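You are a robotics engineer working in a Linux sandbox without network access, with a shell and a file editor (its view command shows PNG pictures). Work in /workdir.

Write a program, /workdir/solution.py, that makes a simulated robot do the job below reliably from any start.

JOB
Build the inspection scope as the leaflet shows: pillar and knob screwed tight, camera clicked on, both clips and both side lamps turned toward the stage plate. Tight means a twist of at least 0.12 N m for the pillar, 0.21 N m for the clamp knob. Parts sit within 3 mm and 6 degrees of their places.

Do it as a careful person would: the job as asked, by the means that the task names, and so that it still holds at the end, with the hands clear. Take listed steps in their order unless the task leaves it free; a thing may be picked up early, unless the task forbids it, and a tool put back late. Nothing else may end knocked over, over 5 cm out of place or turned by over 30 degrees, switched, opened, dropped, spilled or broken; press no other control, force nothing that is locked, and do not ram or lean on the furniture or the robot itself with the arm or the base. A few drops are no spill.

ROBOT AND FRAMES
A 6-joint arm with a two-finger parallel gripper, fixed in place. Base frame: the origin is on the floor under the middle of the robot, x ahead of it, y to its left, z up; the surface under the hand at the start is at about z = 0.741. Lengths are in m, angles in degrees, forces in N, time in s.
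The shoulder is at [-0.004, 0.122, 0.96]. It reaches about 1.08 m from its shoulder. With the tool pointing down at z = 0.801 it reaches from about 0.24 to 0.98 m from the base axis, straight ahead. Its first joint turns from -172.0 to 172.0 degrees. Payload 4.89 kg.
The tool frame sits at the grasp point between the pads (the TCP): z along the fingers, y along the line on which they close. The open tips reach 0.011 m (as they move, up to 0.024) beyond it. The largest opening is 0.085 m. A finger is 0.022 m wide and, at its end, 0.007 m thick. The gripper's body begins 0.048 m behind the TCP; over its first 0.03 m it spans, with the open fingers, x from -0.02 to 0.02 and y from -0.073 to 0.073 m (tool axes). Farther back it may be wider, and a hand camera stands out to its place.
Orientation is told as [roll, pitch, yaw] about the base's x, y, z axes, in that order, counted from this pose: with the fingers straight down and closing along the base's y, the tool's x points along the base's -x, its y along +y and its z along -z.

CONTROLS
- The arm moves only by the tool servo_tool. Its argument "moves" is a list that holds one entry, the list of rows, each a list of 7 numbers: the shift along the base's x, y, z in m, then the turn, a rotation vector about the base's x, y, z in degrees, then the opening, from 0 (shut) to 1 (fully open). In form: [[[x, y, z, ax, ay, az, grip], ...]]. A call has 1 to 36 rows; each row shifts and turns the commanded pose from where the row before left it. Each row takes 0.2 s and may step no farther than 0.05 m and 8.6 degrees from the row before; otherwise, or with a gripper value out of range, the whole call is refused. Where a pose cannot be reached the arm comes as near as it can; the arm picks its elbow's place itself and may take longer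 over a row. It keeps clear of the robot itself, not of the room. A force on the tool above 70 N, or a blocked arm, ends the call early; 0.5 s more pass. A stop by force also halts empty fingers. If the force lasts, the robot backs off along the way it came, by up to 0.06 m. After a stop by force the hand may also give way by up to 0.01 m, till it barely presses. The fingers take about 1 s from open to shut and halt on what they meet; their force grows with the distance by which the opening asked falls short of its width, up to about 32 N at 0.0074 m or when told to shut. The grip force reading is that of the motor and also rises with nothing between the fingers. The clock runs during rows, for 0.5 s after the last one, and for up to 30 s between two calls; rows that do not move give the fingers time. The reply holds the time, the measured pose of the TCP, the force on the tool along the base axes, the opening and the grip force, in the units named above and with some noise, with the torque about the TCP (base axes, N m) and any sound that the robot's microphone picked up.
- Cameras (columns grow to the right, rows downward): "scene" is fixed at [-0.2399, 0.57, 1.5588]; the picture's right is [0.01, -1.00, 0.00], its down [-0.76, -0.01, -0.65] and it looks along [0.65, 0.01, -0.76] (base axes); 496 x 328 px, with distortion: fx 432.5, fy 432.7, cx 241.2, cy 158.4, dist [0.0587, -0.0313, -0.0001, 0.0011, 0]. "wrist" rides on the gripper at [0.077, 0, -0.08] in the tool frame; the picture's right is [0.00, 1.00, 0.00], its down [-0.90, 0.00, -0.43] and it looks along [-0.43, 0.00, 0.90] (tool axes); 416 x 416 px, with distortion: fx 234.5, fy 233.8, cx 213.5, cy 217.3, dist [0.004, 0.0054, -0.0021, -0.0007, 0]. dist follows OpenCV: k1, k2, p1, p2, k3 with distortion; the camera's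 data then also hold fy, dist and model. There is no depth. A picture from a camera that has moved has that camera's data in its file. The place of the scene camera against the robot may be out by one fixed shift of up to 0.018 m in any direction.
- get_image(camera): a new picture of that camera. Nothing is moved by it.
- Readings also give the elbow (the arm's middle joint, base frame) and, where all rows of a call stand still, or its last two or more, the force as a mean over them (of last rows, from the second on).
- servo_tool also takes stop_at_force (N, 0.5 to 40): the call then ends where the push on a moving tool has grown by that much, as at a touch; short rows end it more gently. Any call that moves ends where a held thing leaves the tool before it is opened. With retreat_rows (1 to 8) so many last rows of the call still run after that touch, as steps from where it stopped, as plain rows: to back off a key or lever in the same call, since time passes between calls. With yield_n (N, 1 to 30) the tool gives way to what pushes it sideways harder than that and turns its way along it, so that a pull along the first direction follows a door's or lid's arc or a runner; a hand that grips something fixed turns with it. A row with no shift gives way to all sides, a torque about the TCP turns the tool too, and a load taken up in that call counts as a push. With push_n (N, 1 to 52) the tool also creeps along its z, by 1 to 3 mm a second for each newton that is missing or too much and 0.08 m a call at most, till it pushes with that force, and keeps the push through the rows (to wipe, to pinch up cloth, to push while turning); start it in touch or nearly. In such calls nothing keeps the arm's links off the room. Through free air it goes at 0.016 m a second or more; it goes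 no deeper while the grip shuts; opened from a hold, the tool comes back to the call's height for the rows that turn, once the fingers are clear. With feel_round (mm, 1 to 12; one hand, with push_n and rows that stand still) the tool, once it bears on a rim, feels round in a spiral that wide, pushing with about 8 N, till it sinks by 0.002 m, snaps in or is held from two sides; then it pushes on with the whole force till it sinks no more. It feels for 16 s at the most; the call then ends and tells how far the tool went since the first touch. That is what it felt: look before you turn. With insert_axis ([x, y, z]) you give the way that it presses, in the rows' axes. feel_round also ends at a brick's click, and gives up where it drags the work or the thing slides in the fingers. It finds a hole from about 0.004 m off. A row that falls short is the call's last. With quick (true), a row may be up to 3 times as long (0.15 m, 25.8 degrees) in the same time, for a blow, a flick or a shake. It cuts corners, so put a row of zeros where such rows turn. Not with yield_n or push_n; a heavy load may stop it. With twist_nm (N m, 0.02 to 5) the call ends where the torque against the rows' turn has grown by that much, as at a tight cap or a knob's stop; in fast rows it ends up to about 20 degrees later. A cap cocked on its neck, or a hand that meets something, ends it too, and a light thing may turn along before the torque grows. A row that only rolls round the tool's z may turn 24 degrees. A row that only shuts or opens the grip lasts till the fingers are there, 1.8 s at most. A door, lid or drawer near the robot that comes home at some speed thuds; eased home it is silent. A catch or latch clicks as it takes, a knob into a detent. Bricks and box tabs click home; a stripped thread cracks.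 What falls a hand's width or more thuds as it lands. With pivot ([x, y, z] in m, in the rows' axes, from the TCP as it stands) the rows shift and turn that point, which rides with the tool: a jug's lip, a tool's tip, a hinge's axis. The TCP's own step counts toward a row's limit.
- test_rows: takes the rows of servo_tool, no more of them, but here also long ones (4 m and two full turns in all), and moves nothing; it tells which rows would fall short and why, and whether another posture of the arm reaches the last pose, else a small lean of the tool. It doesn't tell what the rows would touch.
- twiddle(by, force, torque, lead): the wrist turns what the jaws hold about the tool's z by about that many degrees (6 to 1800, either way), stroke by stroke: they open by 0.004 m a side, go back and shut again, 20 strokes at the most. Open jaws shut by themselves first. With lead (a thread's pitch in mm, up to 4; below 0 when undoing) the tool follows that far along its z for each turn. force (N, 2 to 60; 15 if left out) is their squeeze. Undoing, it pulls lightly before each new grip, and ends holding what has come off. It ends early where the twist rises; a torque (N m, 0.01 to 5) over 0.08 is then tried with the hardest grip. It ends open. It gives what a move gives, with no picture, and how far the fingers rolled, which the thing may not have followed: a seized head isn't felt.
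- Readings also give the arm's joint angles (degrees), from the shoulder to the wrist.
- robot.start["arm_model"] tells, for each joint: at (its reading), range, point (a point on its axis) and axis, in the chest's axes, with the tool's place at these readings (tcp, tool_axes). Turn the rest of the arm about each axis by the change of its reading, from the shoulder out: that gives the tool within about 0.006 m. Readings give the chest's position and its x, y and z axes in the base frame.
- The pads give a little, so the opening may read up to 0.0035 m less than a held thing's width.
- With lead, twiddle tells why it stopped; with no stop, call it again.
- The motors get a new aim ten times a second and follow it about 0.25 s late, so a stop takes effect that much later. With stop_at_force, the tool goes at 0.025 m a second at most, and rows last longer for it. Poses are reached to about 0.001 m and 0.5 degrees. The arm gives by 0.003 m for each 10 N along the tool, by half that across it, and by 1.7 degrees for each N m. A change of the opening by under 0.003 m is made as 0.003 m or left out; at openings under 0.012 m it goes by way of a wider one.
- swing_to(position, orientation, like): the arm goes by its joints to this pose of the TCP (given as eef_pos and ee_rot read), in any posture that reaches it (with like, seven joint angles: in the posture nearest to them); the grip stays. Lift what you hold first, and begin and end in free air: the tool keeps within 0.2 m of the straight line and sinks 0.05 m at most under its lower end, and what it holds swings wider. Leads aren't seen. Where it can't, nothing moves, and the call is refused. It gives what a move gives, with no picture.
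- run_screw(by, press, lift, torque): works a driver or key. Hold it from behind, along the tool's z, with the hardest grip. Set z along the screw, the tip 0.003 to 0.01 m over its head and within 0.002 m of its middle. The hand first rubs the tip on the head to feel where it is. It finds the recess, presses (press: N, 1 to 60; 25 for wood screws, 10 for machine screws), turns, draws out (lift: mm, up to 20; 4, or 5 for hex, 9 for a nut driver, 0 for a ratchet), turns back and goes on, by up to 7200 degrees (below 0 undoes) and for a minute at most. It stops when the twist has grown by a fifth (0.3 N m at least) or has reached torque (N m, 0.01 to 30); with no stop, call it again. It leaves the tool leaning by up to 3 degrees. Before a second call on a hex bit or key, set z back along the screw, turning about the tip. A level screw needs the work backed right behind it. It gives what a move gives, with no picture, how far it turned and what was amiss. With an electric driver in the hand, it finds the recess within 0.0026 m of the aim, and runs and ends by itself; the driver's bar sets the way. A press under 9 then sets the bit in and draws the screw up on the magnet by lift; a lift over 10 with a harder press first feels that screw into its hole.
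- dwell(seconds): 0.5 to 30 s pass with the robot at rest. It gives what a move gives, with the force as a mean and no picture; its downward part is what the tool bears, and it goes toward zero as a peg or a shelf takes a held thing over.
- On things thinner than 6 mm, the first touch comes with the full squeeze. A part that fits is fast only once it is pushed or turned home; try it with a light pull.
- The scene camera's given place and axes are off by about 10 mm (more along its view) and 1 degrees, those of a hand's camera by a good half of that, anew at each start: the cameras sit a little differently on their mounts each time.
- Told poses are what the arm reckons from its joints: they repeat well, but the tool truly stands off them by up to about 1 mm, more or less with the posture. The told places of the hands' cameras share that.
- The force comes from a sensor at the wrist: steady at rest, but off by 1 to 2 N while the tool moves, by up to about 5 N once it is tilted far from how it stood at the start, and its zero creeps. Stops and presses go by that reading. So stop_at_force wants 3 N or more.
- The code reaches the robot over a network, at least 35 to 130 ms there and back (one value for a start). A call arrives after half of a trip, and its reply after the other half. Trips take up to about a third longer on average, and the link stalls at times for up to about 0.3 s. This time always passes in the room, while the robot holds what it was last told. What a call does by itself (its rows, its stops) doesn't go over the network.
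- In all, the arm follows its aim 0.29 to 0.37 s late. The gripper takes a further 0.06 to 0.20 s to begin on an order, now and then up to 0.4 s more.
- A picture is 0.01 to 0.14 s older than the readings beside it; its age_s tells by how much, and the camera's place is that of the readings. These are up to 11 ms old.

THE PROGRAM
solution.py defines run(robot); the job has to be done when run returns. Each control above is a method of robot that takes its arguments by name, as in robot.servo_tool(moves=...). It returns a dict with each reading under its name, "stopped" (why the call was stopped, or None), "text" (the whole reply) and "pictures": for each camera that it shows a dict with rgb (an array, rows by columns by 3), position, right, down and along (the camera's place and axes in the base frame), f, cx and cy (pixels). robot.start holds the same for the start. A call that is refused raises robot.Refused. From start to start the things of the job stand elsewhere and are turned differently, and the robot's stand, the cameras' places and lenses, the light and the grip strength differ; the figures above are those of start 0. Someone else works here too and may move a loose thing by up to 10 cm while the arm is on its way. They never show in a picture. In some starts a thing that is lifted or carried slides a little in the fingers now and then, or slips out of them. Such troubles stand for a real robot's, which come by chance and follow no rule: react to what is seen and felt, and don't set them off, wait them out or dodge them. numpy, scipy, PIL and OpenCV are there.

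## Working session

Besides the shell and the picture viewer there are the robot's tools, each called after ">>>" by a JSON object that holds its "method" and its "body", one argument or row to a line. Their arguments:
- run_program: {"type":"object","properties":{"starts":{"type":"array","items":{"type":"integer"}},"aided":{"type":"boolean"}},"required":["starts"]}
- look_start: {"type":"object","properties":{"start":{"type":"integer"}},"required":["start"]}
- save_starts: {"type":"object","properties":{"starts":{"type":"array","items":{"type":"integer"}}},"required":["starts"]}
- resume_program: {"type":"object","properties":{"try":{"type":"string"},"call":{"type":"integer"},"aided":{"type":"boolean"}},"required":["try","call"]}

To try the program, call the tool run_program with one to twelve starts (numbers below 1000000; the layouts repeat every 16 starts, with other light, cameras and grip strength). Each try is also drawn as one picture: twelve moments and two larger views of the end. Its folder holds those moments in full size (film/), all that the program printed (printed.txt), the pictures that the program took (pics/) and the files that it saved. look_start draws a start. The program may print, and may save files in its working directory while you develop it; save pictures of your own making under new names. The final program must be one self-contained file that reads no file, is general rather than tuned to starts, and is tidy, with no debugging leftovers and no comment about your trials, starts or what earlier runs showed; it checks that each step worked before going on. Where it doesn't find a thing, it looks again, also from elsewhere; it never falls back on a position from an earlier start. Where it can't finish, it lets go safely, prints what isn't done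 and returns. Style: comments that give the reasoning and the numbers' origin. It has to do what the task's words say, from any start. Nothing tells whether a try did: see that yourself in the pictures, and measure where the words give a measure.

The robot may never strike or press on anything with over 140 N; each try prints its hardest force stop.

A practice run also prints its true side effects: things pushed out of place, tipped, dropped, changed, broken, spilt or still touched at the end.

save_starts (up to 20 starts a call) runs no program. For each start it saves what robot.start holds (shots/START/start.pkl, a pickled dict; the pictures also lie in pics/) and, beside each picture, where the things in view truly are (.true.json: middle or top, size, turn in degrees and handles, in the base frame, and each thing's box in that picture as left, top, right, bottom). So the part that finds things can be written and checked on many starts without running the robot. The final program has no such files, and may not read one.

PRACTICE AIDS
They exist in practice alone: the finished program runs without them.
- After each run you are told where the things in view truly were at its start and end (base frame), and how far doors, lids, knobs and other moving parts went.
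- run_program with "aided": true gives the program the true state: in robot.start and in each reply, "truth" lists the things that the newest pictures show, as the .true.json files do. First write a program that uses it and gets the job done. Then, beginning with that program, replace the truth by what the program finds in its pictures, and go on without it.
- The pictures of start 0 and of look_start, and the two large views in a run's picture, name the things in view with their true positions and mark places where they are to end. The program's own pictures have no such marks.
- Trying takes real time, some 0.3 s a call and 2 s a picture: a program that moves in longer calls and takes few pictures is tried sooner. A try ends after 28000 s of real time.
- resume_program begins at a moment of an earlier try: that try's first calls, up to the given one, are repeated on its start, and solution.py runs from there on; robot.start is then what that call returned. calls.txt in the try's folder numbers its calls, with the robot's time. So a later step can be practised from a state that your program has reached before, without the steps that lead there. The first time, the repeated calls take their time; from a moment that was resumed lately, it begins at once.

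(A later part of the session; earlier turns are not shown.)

```bash
cd /workdir && wc -l src/*.py dev/wrap.py && cat build.sh && cat src/75_steps.py src/80_hand.py src/85_job.py
```

```text
    99 src/10_geometry.py
   129 src/20_shapes.py
    68 src/30_models.py
   216 src/40_fit.py
   260 src/45_find.py
   159 src/50_arm.py
    55 src/55_terrain.py
   197 src/60_motion.py
    49 src/62_calibrate.py
   282 src/65_bench.py
   231 src/70_grasp.py
    33 src/75_steps.py
   123 src/80_hand.py
   168 src/85_job.py
    83 dev/wrap.py
  2152 total
#!/bin/bash
# build.sh LAST [try step]
cd /workdir; cat src/*.py dev/wrap.py > solution.py
echo "LAST=$1" >> solution.py
if [ -n "$2" ]; then f=$(ls runs/$2*/state_$(printf %02d $3).txt); echo "STATE='$(cut -d' ' -f2 $f)'" >> solution.py; echo "resume $(dirname $f) call $(cut -d' ' -f1 $f)"; else echo "STATE=None" >> solution.py; fi
python -c "import ast;ast.parse(open('solution.py').read())"


# ---------------------------------------------------------------- the leaflet's steps

class Step:
    """A part's seat in the base's frame. rims: how far above its seat it meets each rim that it has
    to pass; mate: the part with the lowest of them; torque: for a screw, with its pitch."""

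    def __init__(self, name, at, z, rims, mate=None, yaw=0.0, screw=None):
        self.name, self.mate, self.screw = name, mate, screw
        self.seat = pose((np.array(at) + Z * z) * MM) @ turn(Z, yaw)
        self.rims = [rim * MM for rim in rims]
        self.swivels = name in ("clip", "lamp")              # it can be turned in its socket afterwards


def toward_stage(at):
    return np.degrees(np.arctan2(STAGE_AT[1] - at[1], STAGE_AT[0] - at[0]))


STEPS = [Step("pillar", PILLAR_AT, 0, [12], screw=(0.12, 1.25)),
         Step("rod", ROD_AT, 0, [22]),
         Step("plate", STAGE_AT, 0, [3.2]),
         Step("long sleeve", PILLAR_AT, 0, [128], "pillar"),
         *(Step("clip", at, 0.7, [7.3], yaw=toward_stage(at)) for at in CLIPS_AT),
         Step("ring lamp", PILLAR_AT, 60, [72, 68], "pillar"),
         Step("short sleeve", PILLAR_AT, 78, [50], "pillar"),
         Step("lens arm", PILLAR_AT, 108, [24, 20], "pillar"),
         Step("washer", PILLAR_AT, 130, [18], "pillar"),
         Step("knob", PILLAR_AT, 136, [12], "pillar", screw=(0.21, 1.0)),
         *(Step("lamp", at, 1, [13], yaw=toward_stage(at)) for at in LAMPS_AT),
         Step("lens", STAGE_AT, 82, [48], "lens arm"),
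         Step("adapter", STAGE_AT, 160, [16], "lens"),
         Step("camera", STAGE_AT, 196, [4], "adapter")]


# ---------------------------------------------------------------- taking, carrying and letting go

class Hand:
    """Handles one part at a time, and keeps track of how it sits between the pads."""

    def __init__(self, arm, bench):
        self.arm, self.bench, self.grasp = arm, bench, None

    @property
    def part(self):
        """The pose of the held part."""
        return self.arm.tool @ self.arm.in_hand

    def holding(self):
        """The pads give, so the opening reads up to 3.5 mm less than the width."""
        return -4.5 * MM < self.arm.opening - self.grasp.width < 3 * MM

    def move(self, T, step=0.015, rest=0, **options):
        """Takes the held part straight to a pose. Gives the reason for a stop by force, if any."""
        stop = self.arm.reach(T @ inv(self.arm.in_hand), step, rest, **options)
        if not self.holding():
            raise Trouble("it slipped out")
        return stop

    def take(self, body, grasp):
        arm, bench = self.arm, self.bench
        arm.grip(grasp.width + GAP)
        arm.travel(body.T @ grasp.T @ shift(z=-grasp.back), bench.terrain())
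        view = bench.checked(arm.picture())
        if any(b.doubted for b in [body] + neighbours(body, bench.loose, 0.05)):
            raise Trouble("things have moved")
        fit(body, [view], bench.around(body), spread_about(pose(body.middle), body, (1, 1, 0.3), (0.1, 0.1, 1)), reaches=(4, 2, 2))
        self.grasp, goal = grasp, body.T @ grasp.T
        arm.reach(goal @ shift(z=-grasp.back + 0.004), rest=2)
        stop = arm.reach(goal @ shift(z=-0.005), 0.005, rest=2, stop_at_force=6)
        stop = stop or arm.reach(goal, 0.0012, rest=2, stop_at_force=4)
        if stop and np.linalg.norm((arm.tool - goal)[:3, 3]) > 2 * MM:
            body.doubted = True
            self.draw_back()
            raise Trouble("the fingers met something")
        if stop:
            arm.line(moved(arm.aim, Z * 0.8 * MM))
        arm.grip(0, rest=2)
        if not self.holding():
            body.doubted = True
            self.draw_back()
            raise Trouble("the grasp missed")
        # The pads centre the part and turn it square to them.
        contact = inv(arm.tool) @ body.T @ grasp.contact @ turn(X, -90)
        contact = aligned(moved(contact, -Y * contact[1, 3]), Y) @ turn(X, 90)
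        self.seat(contact @ inv(grasp.contact), body)
        bench.loose = [b for b in bench.loose if b is not body]
        bench.held = body

    def seat(self, in_hand, body):
        self.arm.in_hand, self.arm.load = in_hand, apply(in_hand, body.shape.sparse)

    def rise_for(self, T):
        """How far the part has to be raised from a pose to be clear of everything."""
        return max(0.0, -self.bench.terrain().above(apply(T, self.bench.held.shape.sparse), 7).min()) + 0.015

    def lift(self):
        if self.move(moved(self.part, Z * self.rise_for(self.part)), 0.005, rest=2, stop_at_force=25):
            raise Trouble("it is stuck")
        self.sight(self.bench.checked(self.arm.picture()))

    def sight(self, view):
        """Fits the held part. It can slide on the pads and turn about their line, and a pin about its own."""
        body, arm = self.bench.held, self.arm
        others = self.bench.around(body)
        believed = view.tool @ arm.in_hand
        contact = believed @ self.grasp.contact

        def attempt(T, mm, degrees):
            body.T = T
            weight = spread_about(T @ self.grasp.contact, body, (mm, 0.4, mm), (0.3, degrees, 3))
            fit(body, [view], others, weight, reaches=(5, 3, 2, 2))
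            return likeness(body, [view], others), body.T

        best = attempt(believed, 0.5, 1.5)
        slid = np.linalg.norm((best[1] @ self.grasp.contact - contact)[:3, 3])
        if best[0] < SURE or slid > 1.2 * MM:
            poses = [contact @ turn(Y, a) @ inv(self.grasp.contact) for a in range(-40, 41, 4)]
            shifts = lattice(contact[:3, 0], contact[:3, 2], 0.015, 0.0015)
            for T in [best[1]] + scan(body.shape, poses, shifts, [view], 4):
                score, T = attempt(T, 3, 5)
                best = max(best, (score - 0.04, T), key=lambda pair: pair[0])
        body.likeness, body.T = best if best[0] > GONE else (best[0], believed)
        self.seat(inv(view.tool) @ body.T, body)

    def carry(self, T):
        """Takes the part to above a pose."""
        self.arm.travel(moved(T, Z * self.rise_for(T)) @ inv(self.arm.in_hand), self.bench.terrain())
        if not self.holding():
            raise Trouble("it slipped out")

    def set_down(self, T):
        """Puts the part on the mat."""
        self.carry(T)
        self.sight(self.bench.checked(self.arm.picture()))
        T = self.feasible(T)
        self.move(moved(T, Z * 0.004), 0.005, rest=2, stop_at_force=5)
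        self.move(moved(T, -Z * 0.003), 0.0008, rest=2, stop_at_force=3.5)
        self.bench.loose.append(self.let_go())

    def feasible(self, T):
        return T

    def let_go(self):
        body, self.bench.held = self.bench.held, None
        body.T = self.part
        self.arm.load = np.zeros((0, 3))
        self.draw_back(way_out(body.shape, inv(self.arm.in_hand), self.grasp.width))
        return body

    def draw_back(self, back=None):
        """Opens the fingers and takes them off the part along the tool's axis."""
        arm = self.arm
        arm.grip(self.grasp.width + GAP, rest=2)
        if arm.line(arm.aim @ shift(z=-(back or self.grasp.back)), 0.005, rest=1, stop_at_force=15):
            arm.line(moved(arm.aim, Z * 0.03), 0.005, stop_at_force=25)


# ---------------------------------------------------------------- building

# Offsets to try when a part lands on a rim, in mm: the aim itself, then rings round it.
PECKS = [np.zeros(3)] + [turn(Z, 360 * (k + 0.5 * ring) / (6 * ring))[:3, 0] * 0.65 * ring * MM
                         for ring in (1, 2, 3) for k in range(6 * ring)]


class Builder:
    def __init__(self, robot):
        self.robot, self.arm = robot, Arm(robot)
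        self.bench = Bench(self.arm)
        self.hand = Hand(self.arm, self.bench)

    def built(self, name):
        return next(b for b in self.bench.built if b.name == name)

    # ------------------------------------------------------------ lining up

    def sight_base(self, views):
        bench = self.bench
        others = [b for b in bench.around(bench.base) if b not in bench.built]
        fit(bench.base, views, others, spread((2, 2, 1), (0.1, 0.1, 1)), aligned(bench.base.T, Z), (6, 3, 2, 2), bench.built)

    def aims(self, step, view):
        """For each rim, the pose at seat level in line with which the part passes it, from a new view."""
        bench = self.bench
        self.sight_base([view])
        self.hand.sight(view)
        seat = bench.base.T @ step.seat
        if step.mate:
            mate = self.built(step.mate)
            probe = Body(mate.shape, mate.T)
            fit(probe, [view], bench.around(mate), spread((0.4, 0.4, 0.1), (0.02, 0.02, 0.2)), reaches=(2, 2))
            at = apply(inv(mate.step.seat), step.seat[:3, 3])
            seat = moved(seat, (apply(probe.T, at) - seat[:3, 3]) * (1, 1, 0))
        if step.name in ROUND or step.swivels:
            seat = seat @ turn(Z, yaw_of(inv(seat) @ aligned(self.hand.part, seat[:3, 2])))
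        if len(step.rims) == 1:
            return [seat]
        rod = self.built("rod")                             # it leans in its socket
        probe = Body(rod.shape, rod.T)
        weight = spread_about(rod.T @ shift(z=0.011), rod, (0.2, 0.2, 0.1), (1, 1, 0.1))
        fit(probe, [view], bench.around(rod), weight, reaches=(6, 3, 2))
        return [moved(seat, (apply(probe.T, (0, 0, 0.132)) - apply(seat, (0, 0.03, step.rims[0]))) * (1, 1, 0)), seat]

    def line_up(self, step, goal):
        """Brings the part to just above its first rim."""
        hand, bench = self.hand, self.bench
        hand.carry(goal)
        for k in range(5):
            view = bench.checked(self.arm.picture())
            if bench.base.doubted:
                raise Trouble("the base has moved")
            aims = self.aims(step, view)
            hover = aims[0] @ shift(z=step.rims[0] + 0.004)
            if k and np.linalg.norm((hover - hand.part)[:3, 3]) < 0.3 * MM:
                break
            if not k:
                hand.move(moved(hover, Z * (hand.part - hover)[2, 3]), 0.004, rest=2)
            if hand.move(hover, 0.004, rest=3, stop_at_force=5):
                raise Trouble("it met something on the way down")
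        return aims

    # ------------------------------------------------------------ putting in

    def pass_rim(self, aim, rim, free):
        """Feels the part over a rim, pressing with what 3 mm of the arm's give make, some 10 N.
        Gives the aim at which it went in."""
        hand, arm = self.hand, self.arm
        sag = inv(arm.tool) @ arm.aim
        for offset in PECKS:
            for _ in range(3):
                tool = moved(aim, offset) @ inv(arm.in_hand) @ sag
                arm.line(moved(tool, Z * (rim + 1.2 * MM)), 0.002, rest=1)
                arm.line(moved(tool, Z * (rim - 2.7 * MM)), 0.001, rest=4)
                force = (arm.feel() - free)[:3]
                if force[2] < 2.5:
                    return moved(aim, offset + force * (1, 1, 0) / 8 * MM)
                arm.line(moved(tool, Z * (rim + 1.2 * MM)), 0.002)
                if np.linalg.norm(force[:2]) < 0.3 * force[2]:
                    break
                offset = offset + unit(force * (1, 1, 0)) * 0.5 * MM      # a chamfer points the way
        raise Trouble("it doesn't go in")

    def insert(self, step, goal):
        hand, arm = self.hand, self.arm
        aims = self.line_up(step, goal)
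        arm.follow([], 4)
        free = arm.feel()
        for aim, rim in zip(aims, step.rims):
            aim = self.pass_rim(aim, rim, free)
        for _ in range(12):
            height = (inv(aim) @ hand.part)[2, 3]
            lower = max(height - 0.02, 0.004) if height > 0.006 else -0.003
            stop = arm.line(moved(arm.aim, Z * (lower - height)), 0.003 if lower > 0 else 0.0008, rest=3, stop_at_force=8)
            if (inv(aim) @ hand.part)[2, 3] < 1.5 * MM:
                return
            arm.line(moved(arm.aim, (arm.feel() - free)[:3] * (1, 1, 0) / 8 * MM))
        raise Trouble("it doesn't go home")

    def screw(self, step, goal):
        hand, arm = self.hand, self.arm
        aim = self.line_up(step, goal)[0]
        hand.move(aim, 0.001, rest=3, stop_at_force=5)
        print("height", (inv(aim) @ hand.part)[2, 3])
        torque, pitch = step.screw
        for _ in range(3):
            arm.took(self.robot.twiddle(by=1800, force=15, torque=1.5 * torque, lead=pitch))
            print(arm.reading["text"], (inv(aim) @ hand.part)[2, 3])
            if "twist" in arm.reading["text"]:
                break

    def confirm(self, step, body):
        """Looks whether a part that was let go sits in its seat. If not, it counts as loose again."""
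        bench = self.bench
        bench.loose.append(body)
        self.arm.grip(FULL) if False else None
        views = [bench.checked(self.arm.picture())]
        views += bench.looks([body.middle], 0.14 + body.shape.radius, apart=views, size=body.shape.radius + 0.03)
        self.sight_base(views)
        body.doubted = False
        fit(body, views, bench.around(body), spread_about(body.T, body, 2, 3), reaches=(6, 3, 2))
        body.likeness = likeness(body, views, bench.around(body))
        off = inv(bench.base.T @ step.seat) @ body.T
        print("confirm", step.name, round(body.likeness, 2), fmt(off))
        bench.loose.remove(body)
        body.step, body.seat = step, inv(bench.base.T) @ body.T
        bench.built.append(body)

    # ------------------------------------------------------------ the steps

    def fetch(self, step):
        """Gets a part for the step into the hand, in a grasp that can place it. Gives its pose there."""
        bench, hand = self.bench, self.hand
        for _ in range(4):
            bench.update()
            body = next(b for b in bench.loose if b.name == step.name)
            bench.looks([body.middle], 0.3, size=0.15)
            if not bench.examine(body):
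                bench.lose(body)
                continue
            seat = bench.base.T @ step.seat
            yaws = range(0, 360, 15) if step.name in ROUND or step.swivels else [0]
            goals = [(seat @ turn(Z, yaw), 1.0 * (step.swivels and yaw != 0)) for yaw in yaws]
            grasp, final = plan_move(self.arm.kinematics, bench.terrain(body), bench.mat, body, goals,
                                     step.rims[0] + 0.02, bool(step.screw))
            if not grasp:
                raise Hopeless(f"there is no way to take the {step.name}")
            hand.take(body, grasp)
            hand.lift()
            if final:
                return grasp.goal
            hand.set_down(grasp.goal)
        raise Trouble("it can't be brought into a good grasp")

    def do(self, step):
        goal = self.fetch(step)
        (self.screw if step.screw else self.insert)(step, goal)
        self.confirm(step, self.hand.let_go())


def run(robot):
    builder = Builder(robot)
    builder.bench.survey(View(robot.start["pictures"]["scene"]))
    for step in STEPS:
        builder.do(step)
```

```bash
cd /workdir && cat dev/wrap.py && cat src/60_motion.py && ls runs/010_start7
```

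```text
# ================================================================= practice wrapper
import pickle, sys, time, traceback, base64, zlib
np.set_printoptions(precision=2, suppress=True, linewidth=200)
def fmt(T):
    s=step_between(np.eye(4),T); return np.round(np.r_[s[:3]*1000,np.degrees(s[3:])],2)
class Spy:
    def __init__(s,r,n=0): s.r=r;s.start=r.start;s.n=n;s.Refused=r.Refused;s.last=r.start;s.truth=[];s.log=open('log.txt','w')
    def note(s,*a): print(s.n,*a,file=s.log,flush=True)
    def __getattr__(s,name):
        def call(**k):
            r=getattr(s.r,name)(**k);s.n+=1
            if r.get('truth'): s.truth=r['truth']
            if name=='get_image': return r
            s.last=r;f=sys._getframe(1);who=[]
            while f and len(who)<2:
                if f.f_code.co_name not in('follow','line','reach','move','<lambda>','inner'): who.append(f.f_code.co_name)
                f=f.f_back
            sound=[l for l in r['text'].split('\n') if 'sound' in l.lower() or 'heard' in l.lower()]
            if who[0]!='travel' or r['stopped'] or sound:
                s.note('/'.join(who),name if name!='servo_tool' else '',np.round(np.array(r['eef_pos'])*1000,1),'F',np.array(r.get('mean force',r['wrist_force'])).round(1),'M',(np.array(r['wrist_torque'])*1000).round(),'w%.1f'%(r['gripper_width']*1000),(r['stopped'] or '')[:90],*sound)
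            if name!='servo_tool': s.note(r['text'])
            return r
        return call
def overlay(view,centre,half,sc,bodies,label):
    u=view.project(np.array([centre]))[0];M=np.array([[sc,0,-(u[0]-half)*sc],[0,sc,-(u[1]-half)*sc]],float)
    im=cv2.warpAffine(view.rgb[:,:,::-1],M,(int(2*half*sc),)*2,flags=cv2.INTER_CUBIC);im=(255*(im/255.)**.65).astype(np.uint8)
    for b in bodies:
        e=visible_edges(view,b,[o for o in bodies if o is not b],4.0)
        for q in e.uv@M[:,:2].T+M[:,2]: cv2.circle(im,(int(q[0]*8),int(q[1]*8)),6,(0,0,255) if b is bodies[0] else (0,255,0),-1,cv2.LINE_AA,3)
    cv2.putText(im,label,(3,16),0,.5,(0,255,255),1);cv2.imwrite('o_%04d.png'%SPY.n,im)
def after(cls,name):
    def deco(fn):
        old=getattr(cls,name) if isinstance(cls,type) else cls[name]
        def inner(*a,**k):
            pre=getattr(fn,'pre',lambda *a,**k:None)(*a,**k);r=old(*a,**k);fn(r,pre,*a,**k);return r
        setattr(cls,name,inner) if isinstance(cls,type) else cls.__setitem__(name,inner)
        return fn
    return deco
@after(Hand,'sight')
def _s(r,pre,s,view):
    b=s.bench.held;c=s.grasp.contact;SPY.note('sight',b.name,'%.2f'%b.likeness,fmt(inv(pre@c)@s.arm.in_hand@c))
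    overlay(view,b.T[:3,3],80,2,[b,s.bench.base]+s.bench.built,'%d %s %.2f'%(SPY.n,b.name,b.likeness))
_s.pre=lambda s,view:s.arm.in_hand
@after(Builder,'aims')
def _a(r,pre,s,step,view): SPY.note('aims base',fmt(inv(pre)@s.bench.base.T),'aim',*[fmt(inv(s.bench.base.T@step.seat)@T)[:3] for T in r],'part',fmt(inv(r[0])@s.hand.part))
_a.pre=lambda s,*a:s.bench.base.T
@after(Bench,'examine')
def _e(r,pre,s,body,*a):
    SPY.note('examine',body.name,r,'%.2f'%body.likeness,fmt(inv(pre)@body.T),'tilt %.0f'%tilt_of(body.T),np.round(apply(inv(s.mat),body.middle)*1000))
    if getattr(body,'views',None): overlay(body.views[-1],body.middle,80,2,[body],'%d ex %s %.2f'%(SPY.n,body.name,body.likeness))
_e.pre=lambda s,body,*a:body.T
@after(globals(),'plan_move')
def _p(r,pre,k,t,m,body,*a):
    g=r[0];SPY.note('plan',body.name,g and '%.1f lean %d/%d'%(g.cost,tilt_of(body.T@g.T@DOWN),tilt_of(g.goal@g.T@DOWN)),r[1],g and fmt(g.T@shift(z=tip_reach(g.width)))[:3])
class Pk(pickle.Pickler):
    def persistent_id(s,o):
        for k,v in SHARED.items():
            if v is o: return k
        return 'none' if isinstance(o,(View,Terrain)) else None
class Uk(pickle.Unpickler):
    def persistent_load(s,k): return SHARED.get(k)
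    def find_class(s,m,n): return globals()[n] if n in('Builder','Arm','Bench','Hand','Body','Kinematics','Grasp','Step') else super().find_class(m,n)
def snapshot(b,i):
    import io
    b.bench._terrain=None,None;f=io.BytesIO();Pk(f).dump((b,i,SPY.n));open('state_%02d.txt'%i,'w').write('%d %s'%(SPY.n,base64.b64encode(zlib.compress(f.getvalue())).decode()))
def run(robot):
    import io,types
    global SPY,SHARED
    SPY=Spy(robot);SHARED={'robot':SPY,'TRAY':TRAY,**{'s'+k:v for k,v in SHAPES.items()},**{'step%d'%i:s for i,s in enumerate(STEPS)}}
    if __name__ not in sys.modules or not hasattr(sys.modules[__name__],'Builder'):
        m=types.ModuleType(__name__);m.__dict__.update(globals());sys.modules[__name__]=m
    if STATE: b,first,SPY.n=Uk(io.BytesIO(zlib.decompress(base64.b64decode(STATE)))).load()
    else:
        b,first=Builder(SPY),0;b.bench.survey(View(robot.start['pictures']['scene']))
        SPY.note('survey',fmt(b.arm.mount),b.bench.missing,[(p.name,round(p.likeness,2)) for p in b.bench.loose])
    for i,step in list(enumerate(STEPS))[first:LAST]:
        snapshot(b,i);SPY.note('=====',i,step.name,'t=%.0f'%SPY.last['time_s'])
        try: b.do(step)
        except Exception:
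            print('FAILED at',i,step.name,traceback.format_exc()[-700:]);SPY.note(traceback.format_exc());return
    snapshot(b,LAST)


# ---------------------------------------------------------------- moving and looking

class Trouble(Exception):
    """Something did not go as planned; the step at hand has to look again."""


class NoWay(Trouble):
    """The arm can't get there; it has not moved."""


class Hopeless(Exception):
    """The job can't go on."""


def told_pose(reading):
    return pose(reading["eef_pos"], Rotation.from_euler("xyz", reading["ee_rot"], degrees=True).as_matrix()) @ DOWN


def orientations():
    """Tool orientations to choose viewpoints from: all spins, leaning by up to 40 degrees."""
    leans = [np.eye(4)] + [turn(turn(Z, a)[:3, 0], lean) for lean in (20, 40) for a in range(0, 360, 45)]
    return np.array([(lean @ turn(Z, spin) @ DOWN)[:3, :3] for lean in leans for spin in range(0, 360, 20)])


class Arm:
    ORIENTATIONS = orientations()

    def __init__(self, robot):
        self.robot, self.reading = robot, robot.start
        self.kinematics = Kinematics(robot.start)
        self.aim = self.tool                  # the commanded pose, from which rows go on
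        self.asked = FULL                     # the commanded opening
        self.load = np.zeros((0, 3))          # points of what is held, in the tool's frame
        self.in_hand = None                   # its pose in that frame
        self.mount = np.eye(4)                # how the hand camera sits, against its told place
        self.offsets = []                     # told camera places against those that follow from the tool's
        self.chance = np.random.default_rng(0)

    @property
    def tool(self):
        return told_pose(self.reading)

    @property
    def opening(self):
        return self.reading["gripper_width"]

    def picture(self):
        """A view from the hand camera. Its told places stand off the tool's by a small fixed shift."""
        picture = dict(self.robot.get_image(camera="wrist")["pictures"]["wrist"])
        self.offsets.append(picture["position"] - (self.tool @ LENS)[:3, 3])
        picture["position"] = picture["position"] - np.median(self.offsets, axis=0)
        view = View(picture, self.mount)
        view.tool, view.opening = view.told @ inv(LENS), self.opening
        view.blind = blind_spots(view, view.tool, view.opening)
        return view

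    def took(self, reading):
        """Notes the reply of a control that leaves the tool at a place of its own finding."""
        self.reading = reading
        self.aim = self.tool
        return reading

    def follow(self, poses, rest=0, **options):
        """Sends the tool through poses, one a row, and then rests for some rows. Gives the reason
        for an early stop, or None."""
        poses = list(poses)
        poses += (poses[-1:] or [self.aim]) * rest
        grip = float(np.clip(self.asked / FULL, 0, 1))
        size = -(-len(poses) // -(-len(poses) // 36))       # even shares, 36 rows at the most
        for first in range(0, len(poses), size):
            rows = []
            for T in poses[first:first + size]:
                spin = Rotation.from_matrix(T[:3, :3] @ self.aim[:3, :3].T).as_rotvec(degrees=True)
                rows.append([*map(float, T[:3, 3] - self.aim[:3, 3]), *map(float, spin), grip])
                self.aim = T
            self.reading = self.robot.servo_tool(moves=[rows], **options)
            if self.reading["stopped"]:
                self.aim = self.tool
                return self.reading["stopped"]
        return None

    def line(self, goal, step=0.015, rest=0, **options):
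        """Goes straight to a pose, step metres a row."""
        start, way = self.aim, goal[:3, 3] - self.aim[:3, 3]
        spin = Rotation.from_matrix(goal[:3, :3] @ start[:3, :3].T).as_rotvec()
        rows = max(1, int(np.ceil(max(np.linalg.norm(way) / step, np.linalg.norm(spin) / min(0.14, step / 0.15)))))
        t = np.arange(1, rows + 1)[:, None] / rows
        return self.follow(poses_of(start[:3, 3] + t * way, Rotation.from_rotvec(t * spin).as_matrix() @ start[:3, :3]),
                           rest, **options)

    def reach(self, goal, step=0.015, rest=0, **options):
        """Like line, but allows for the little by which the tool now stands off its aim."""
        return self.line(goal @ inv(self.tool) @ self.aim, step, rest, **options)

    def feel(self):
        """The force on the tool and the torque about the TCP, after rows that stood still."""
        return np.r_[self.reading.get("mean force", self.reading["wrist_force"]), self.reading["wrist_torque"]]

    def grip(self, opening, rest=1):
        self.asked = min(opening, FULL)
        return self.follow([], 1 + rest)

    def _legs(self, a, b):
        """Lists of corners for ways from a to b, the plainest first: straight; up, over and down,
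        drawn in toward the robot where the reach asks for it; then ways by chance."""
        yield [a, b]
        for draw_in in (0, 0.04, 0.1, 0.2):
            for rise in (0, 0.02, 0.05, 0.09, 0.14, 0.2, 0.28):
                a2, b2 = a.copy(), b.copy()
                for c in (a2, b2):
                    c[1:3] = min(c[1], max(a[1], b[1]) - draw_in), max(a[2], b[2]) + rise
                yield [a, a2, b2, b]
        for _ in range(500):
            up = np.array([0, 0, 1.0, 0, 0, 0])
            a2, b2 = (c + up * self.chance.uniform(0, 0.2) for c in (a, b))
            vias = [c + (d - c) * self.chance.uniform(0, 0.6, 6) + self.chance.normal(0, (0.1, 0.06, 0.03, 0.2, 0.2, 0.2))
                    for c, d in ((a2, b2), (b2, a2))]
            for c in vias:
                c[2] = max(c[2], self.chance.uniform(0.9, 1.15))
            yield [a, a2, *vias, b2, b]

    def _rows(self, corners, step, degrees):
        """Poses along the legs, easing in and out so that the lagging arm does not cut the corners."""
        rows = []
        for a, b in zip(corners, corners[1:]):
            probe = self.kinematics.poses(np.linspace(a, b, 11))
            size = 10 * max(np.linalg.norm(np.diff(probe[:, :3, 3], axis=0), axis=1).max() / step,
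                            turn_between(probe[1:], probe[:-1]).max() / degrees)
            if size > 1e-3:
                t = np.linspace(0, 1, 3 + int(1.5 * size))[1:, None]
                rows.append(a + (b - a) * (t - 0.5 * np.sin(2 * np.pi * t) / (2 * np.pi)))
        return self.kinematics.poses(np.concatenate(rows or [corners[-1][None]]))

    def _passable(self, corners, terrain, points):
        T = self._rows(corners, 0.018, 6)
        ends = self.kinematics.poses(np.array([corners[0], corners[-1]]))
        away = np.min([np.linalg.norm(T[:, :2, 3] - e[:2, 3], axis=1) + 0.15 * np.radians(turn_between(T, e))
                       for e in ends], axis=0)
        possible = np.isfinite(self.kinematics.strain(T, terrain))
        leaving = np.linalg.norm(T[:, :3, 3] - ends[0, :3, 3], axis=1) + away < 0.02      # it may start at a limit
        if not (possible | leaving).all() or np.abs(np.diff(self.kinematics.solve(T)[2])).max(initial=0) > 30:
            return False
        # The margin grows with the way from either end; only sideways travel needs one.
        level = np.searchsorted(terrain.MARGINS, 0.3 * away / MM)
        return all(terrain.clears(T[(level == k) & ~leaving], points, margin, margin).all()
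                   for k, margin in enumerate((0,) + terrain.MARGINS))

    def route(self, goal, terrain):
        """Rows that take the hand and its load to a pose, clear of everything; None if none are found."""
        fingers, rest = hand_points(round(self.opening / MM))
        points = np.r_[fingers[::3], rest[::2], self.load]
        for corners in self._legs(self.kinematics.coordinates(self.aim), self.kinematics.coordinates(goal)):
            if self._passable(corners, terrain, points):
                return self._rows(corners, 0.046, 8.2)
        return None

    def travel(self, goal, terrain):
        rows = self.route(goal, terrain)
        if rows is None:
            raise NoWay("no free way for the arm")
        stop = self.follow(rows, rest=2)
        if stop:
            raise Trouble(stop)
        if np.linalg.norm(self.tool[:3, 3] - goal[:3, 3]) > 5 * MM or turn_between(self.tool, goal) > 3:
            self.aim = self.tool
            raise Trouble("the arm fell short")

    def look(self, target, distance, terrain, like=None, where=(0.0, -0.2), apart=(), size=0.03):
        """Takes a view of a target from about a distance, the tool oriented about like a given pose.
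        where: the target's place in the picture (tangents right and down); apart: views to
        differ from; size: the target's radius, within which nothing counts as hiding it."""
        like = self.aim if like is None else like
        R = np.r_[like[None, :3, :3], self.ORIENTATIONS]
        options = [(ray, further, cost + 4 * (further - 1)) for further in (1, 1.25, 1.6, 2.1)
                   for ray, cost in ((where, 0), ((0.45, -0.3), 0.7), ((-0.45, -0.3), 0.7), ((0, -0.6), 0.7), ((0, 0.1), 0.7))]
        sights = np.concatenate([R @ LENS[:3, :3] @ unit([*ray, 1]) for ray, _, _ in options])
        further, cost = (np.repeat([o[k] for o in options], len(R)) for k in (1, 2))
        R = np.tile(R, (len(options), 1, 1))
        eyes = target - sights * (distance * further)[:, None]
        T = poses_of(eyes - R @ LENS[:3, 3], R)
        cost = cost + turn_between(T, like) / 25 + self.kinematics.strain(T, terrain)
        cost += np.maximum(0.5 + sights[:, 2], 0) * 20                    # no flatter than 30 degrees
        for view in apart:
            cost += np.maximum(40 - np.degrees(np.arccos(np.clip(sights @ unit(target - view.eye), -1, 1))), 0) / 5
        points = np.concatenate([*hand_points(round(self.opening / MM)), self.load])[::2]
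        tries = 0
        for i in np.argsort(cost)[:np.isfinite(cost).sum()]:
            if terrain.in_sight(eyes[i], target, size) and terrain.clears(T[i:i + 1], points, 15, 20)[0]:
                if self.route(T[i], terrain) is not None:
                    self.travel(T[i], terrain)
                    return self.picture()
                tries += 1
                if tries > 3:
                    break
        raise NoWay("no place to look from")
calls.txt
film
film.png
log.txt
o_0036.png
o_0045.png
o_0047.png
o_0050.png
o_0052.png
pics
printed.txt
solution.py
state_00.txt
```

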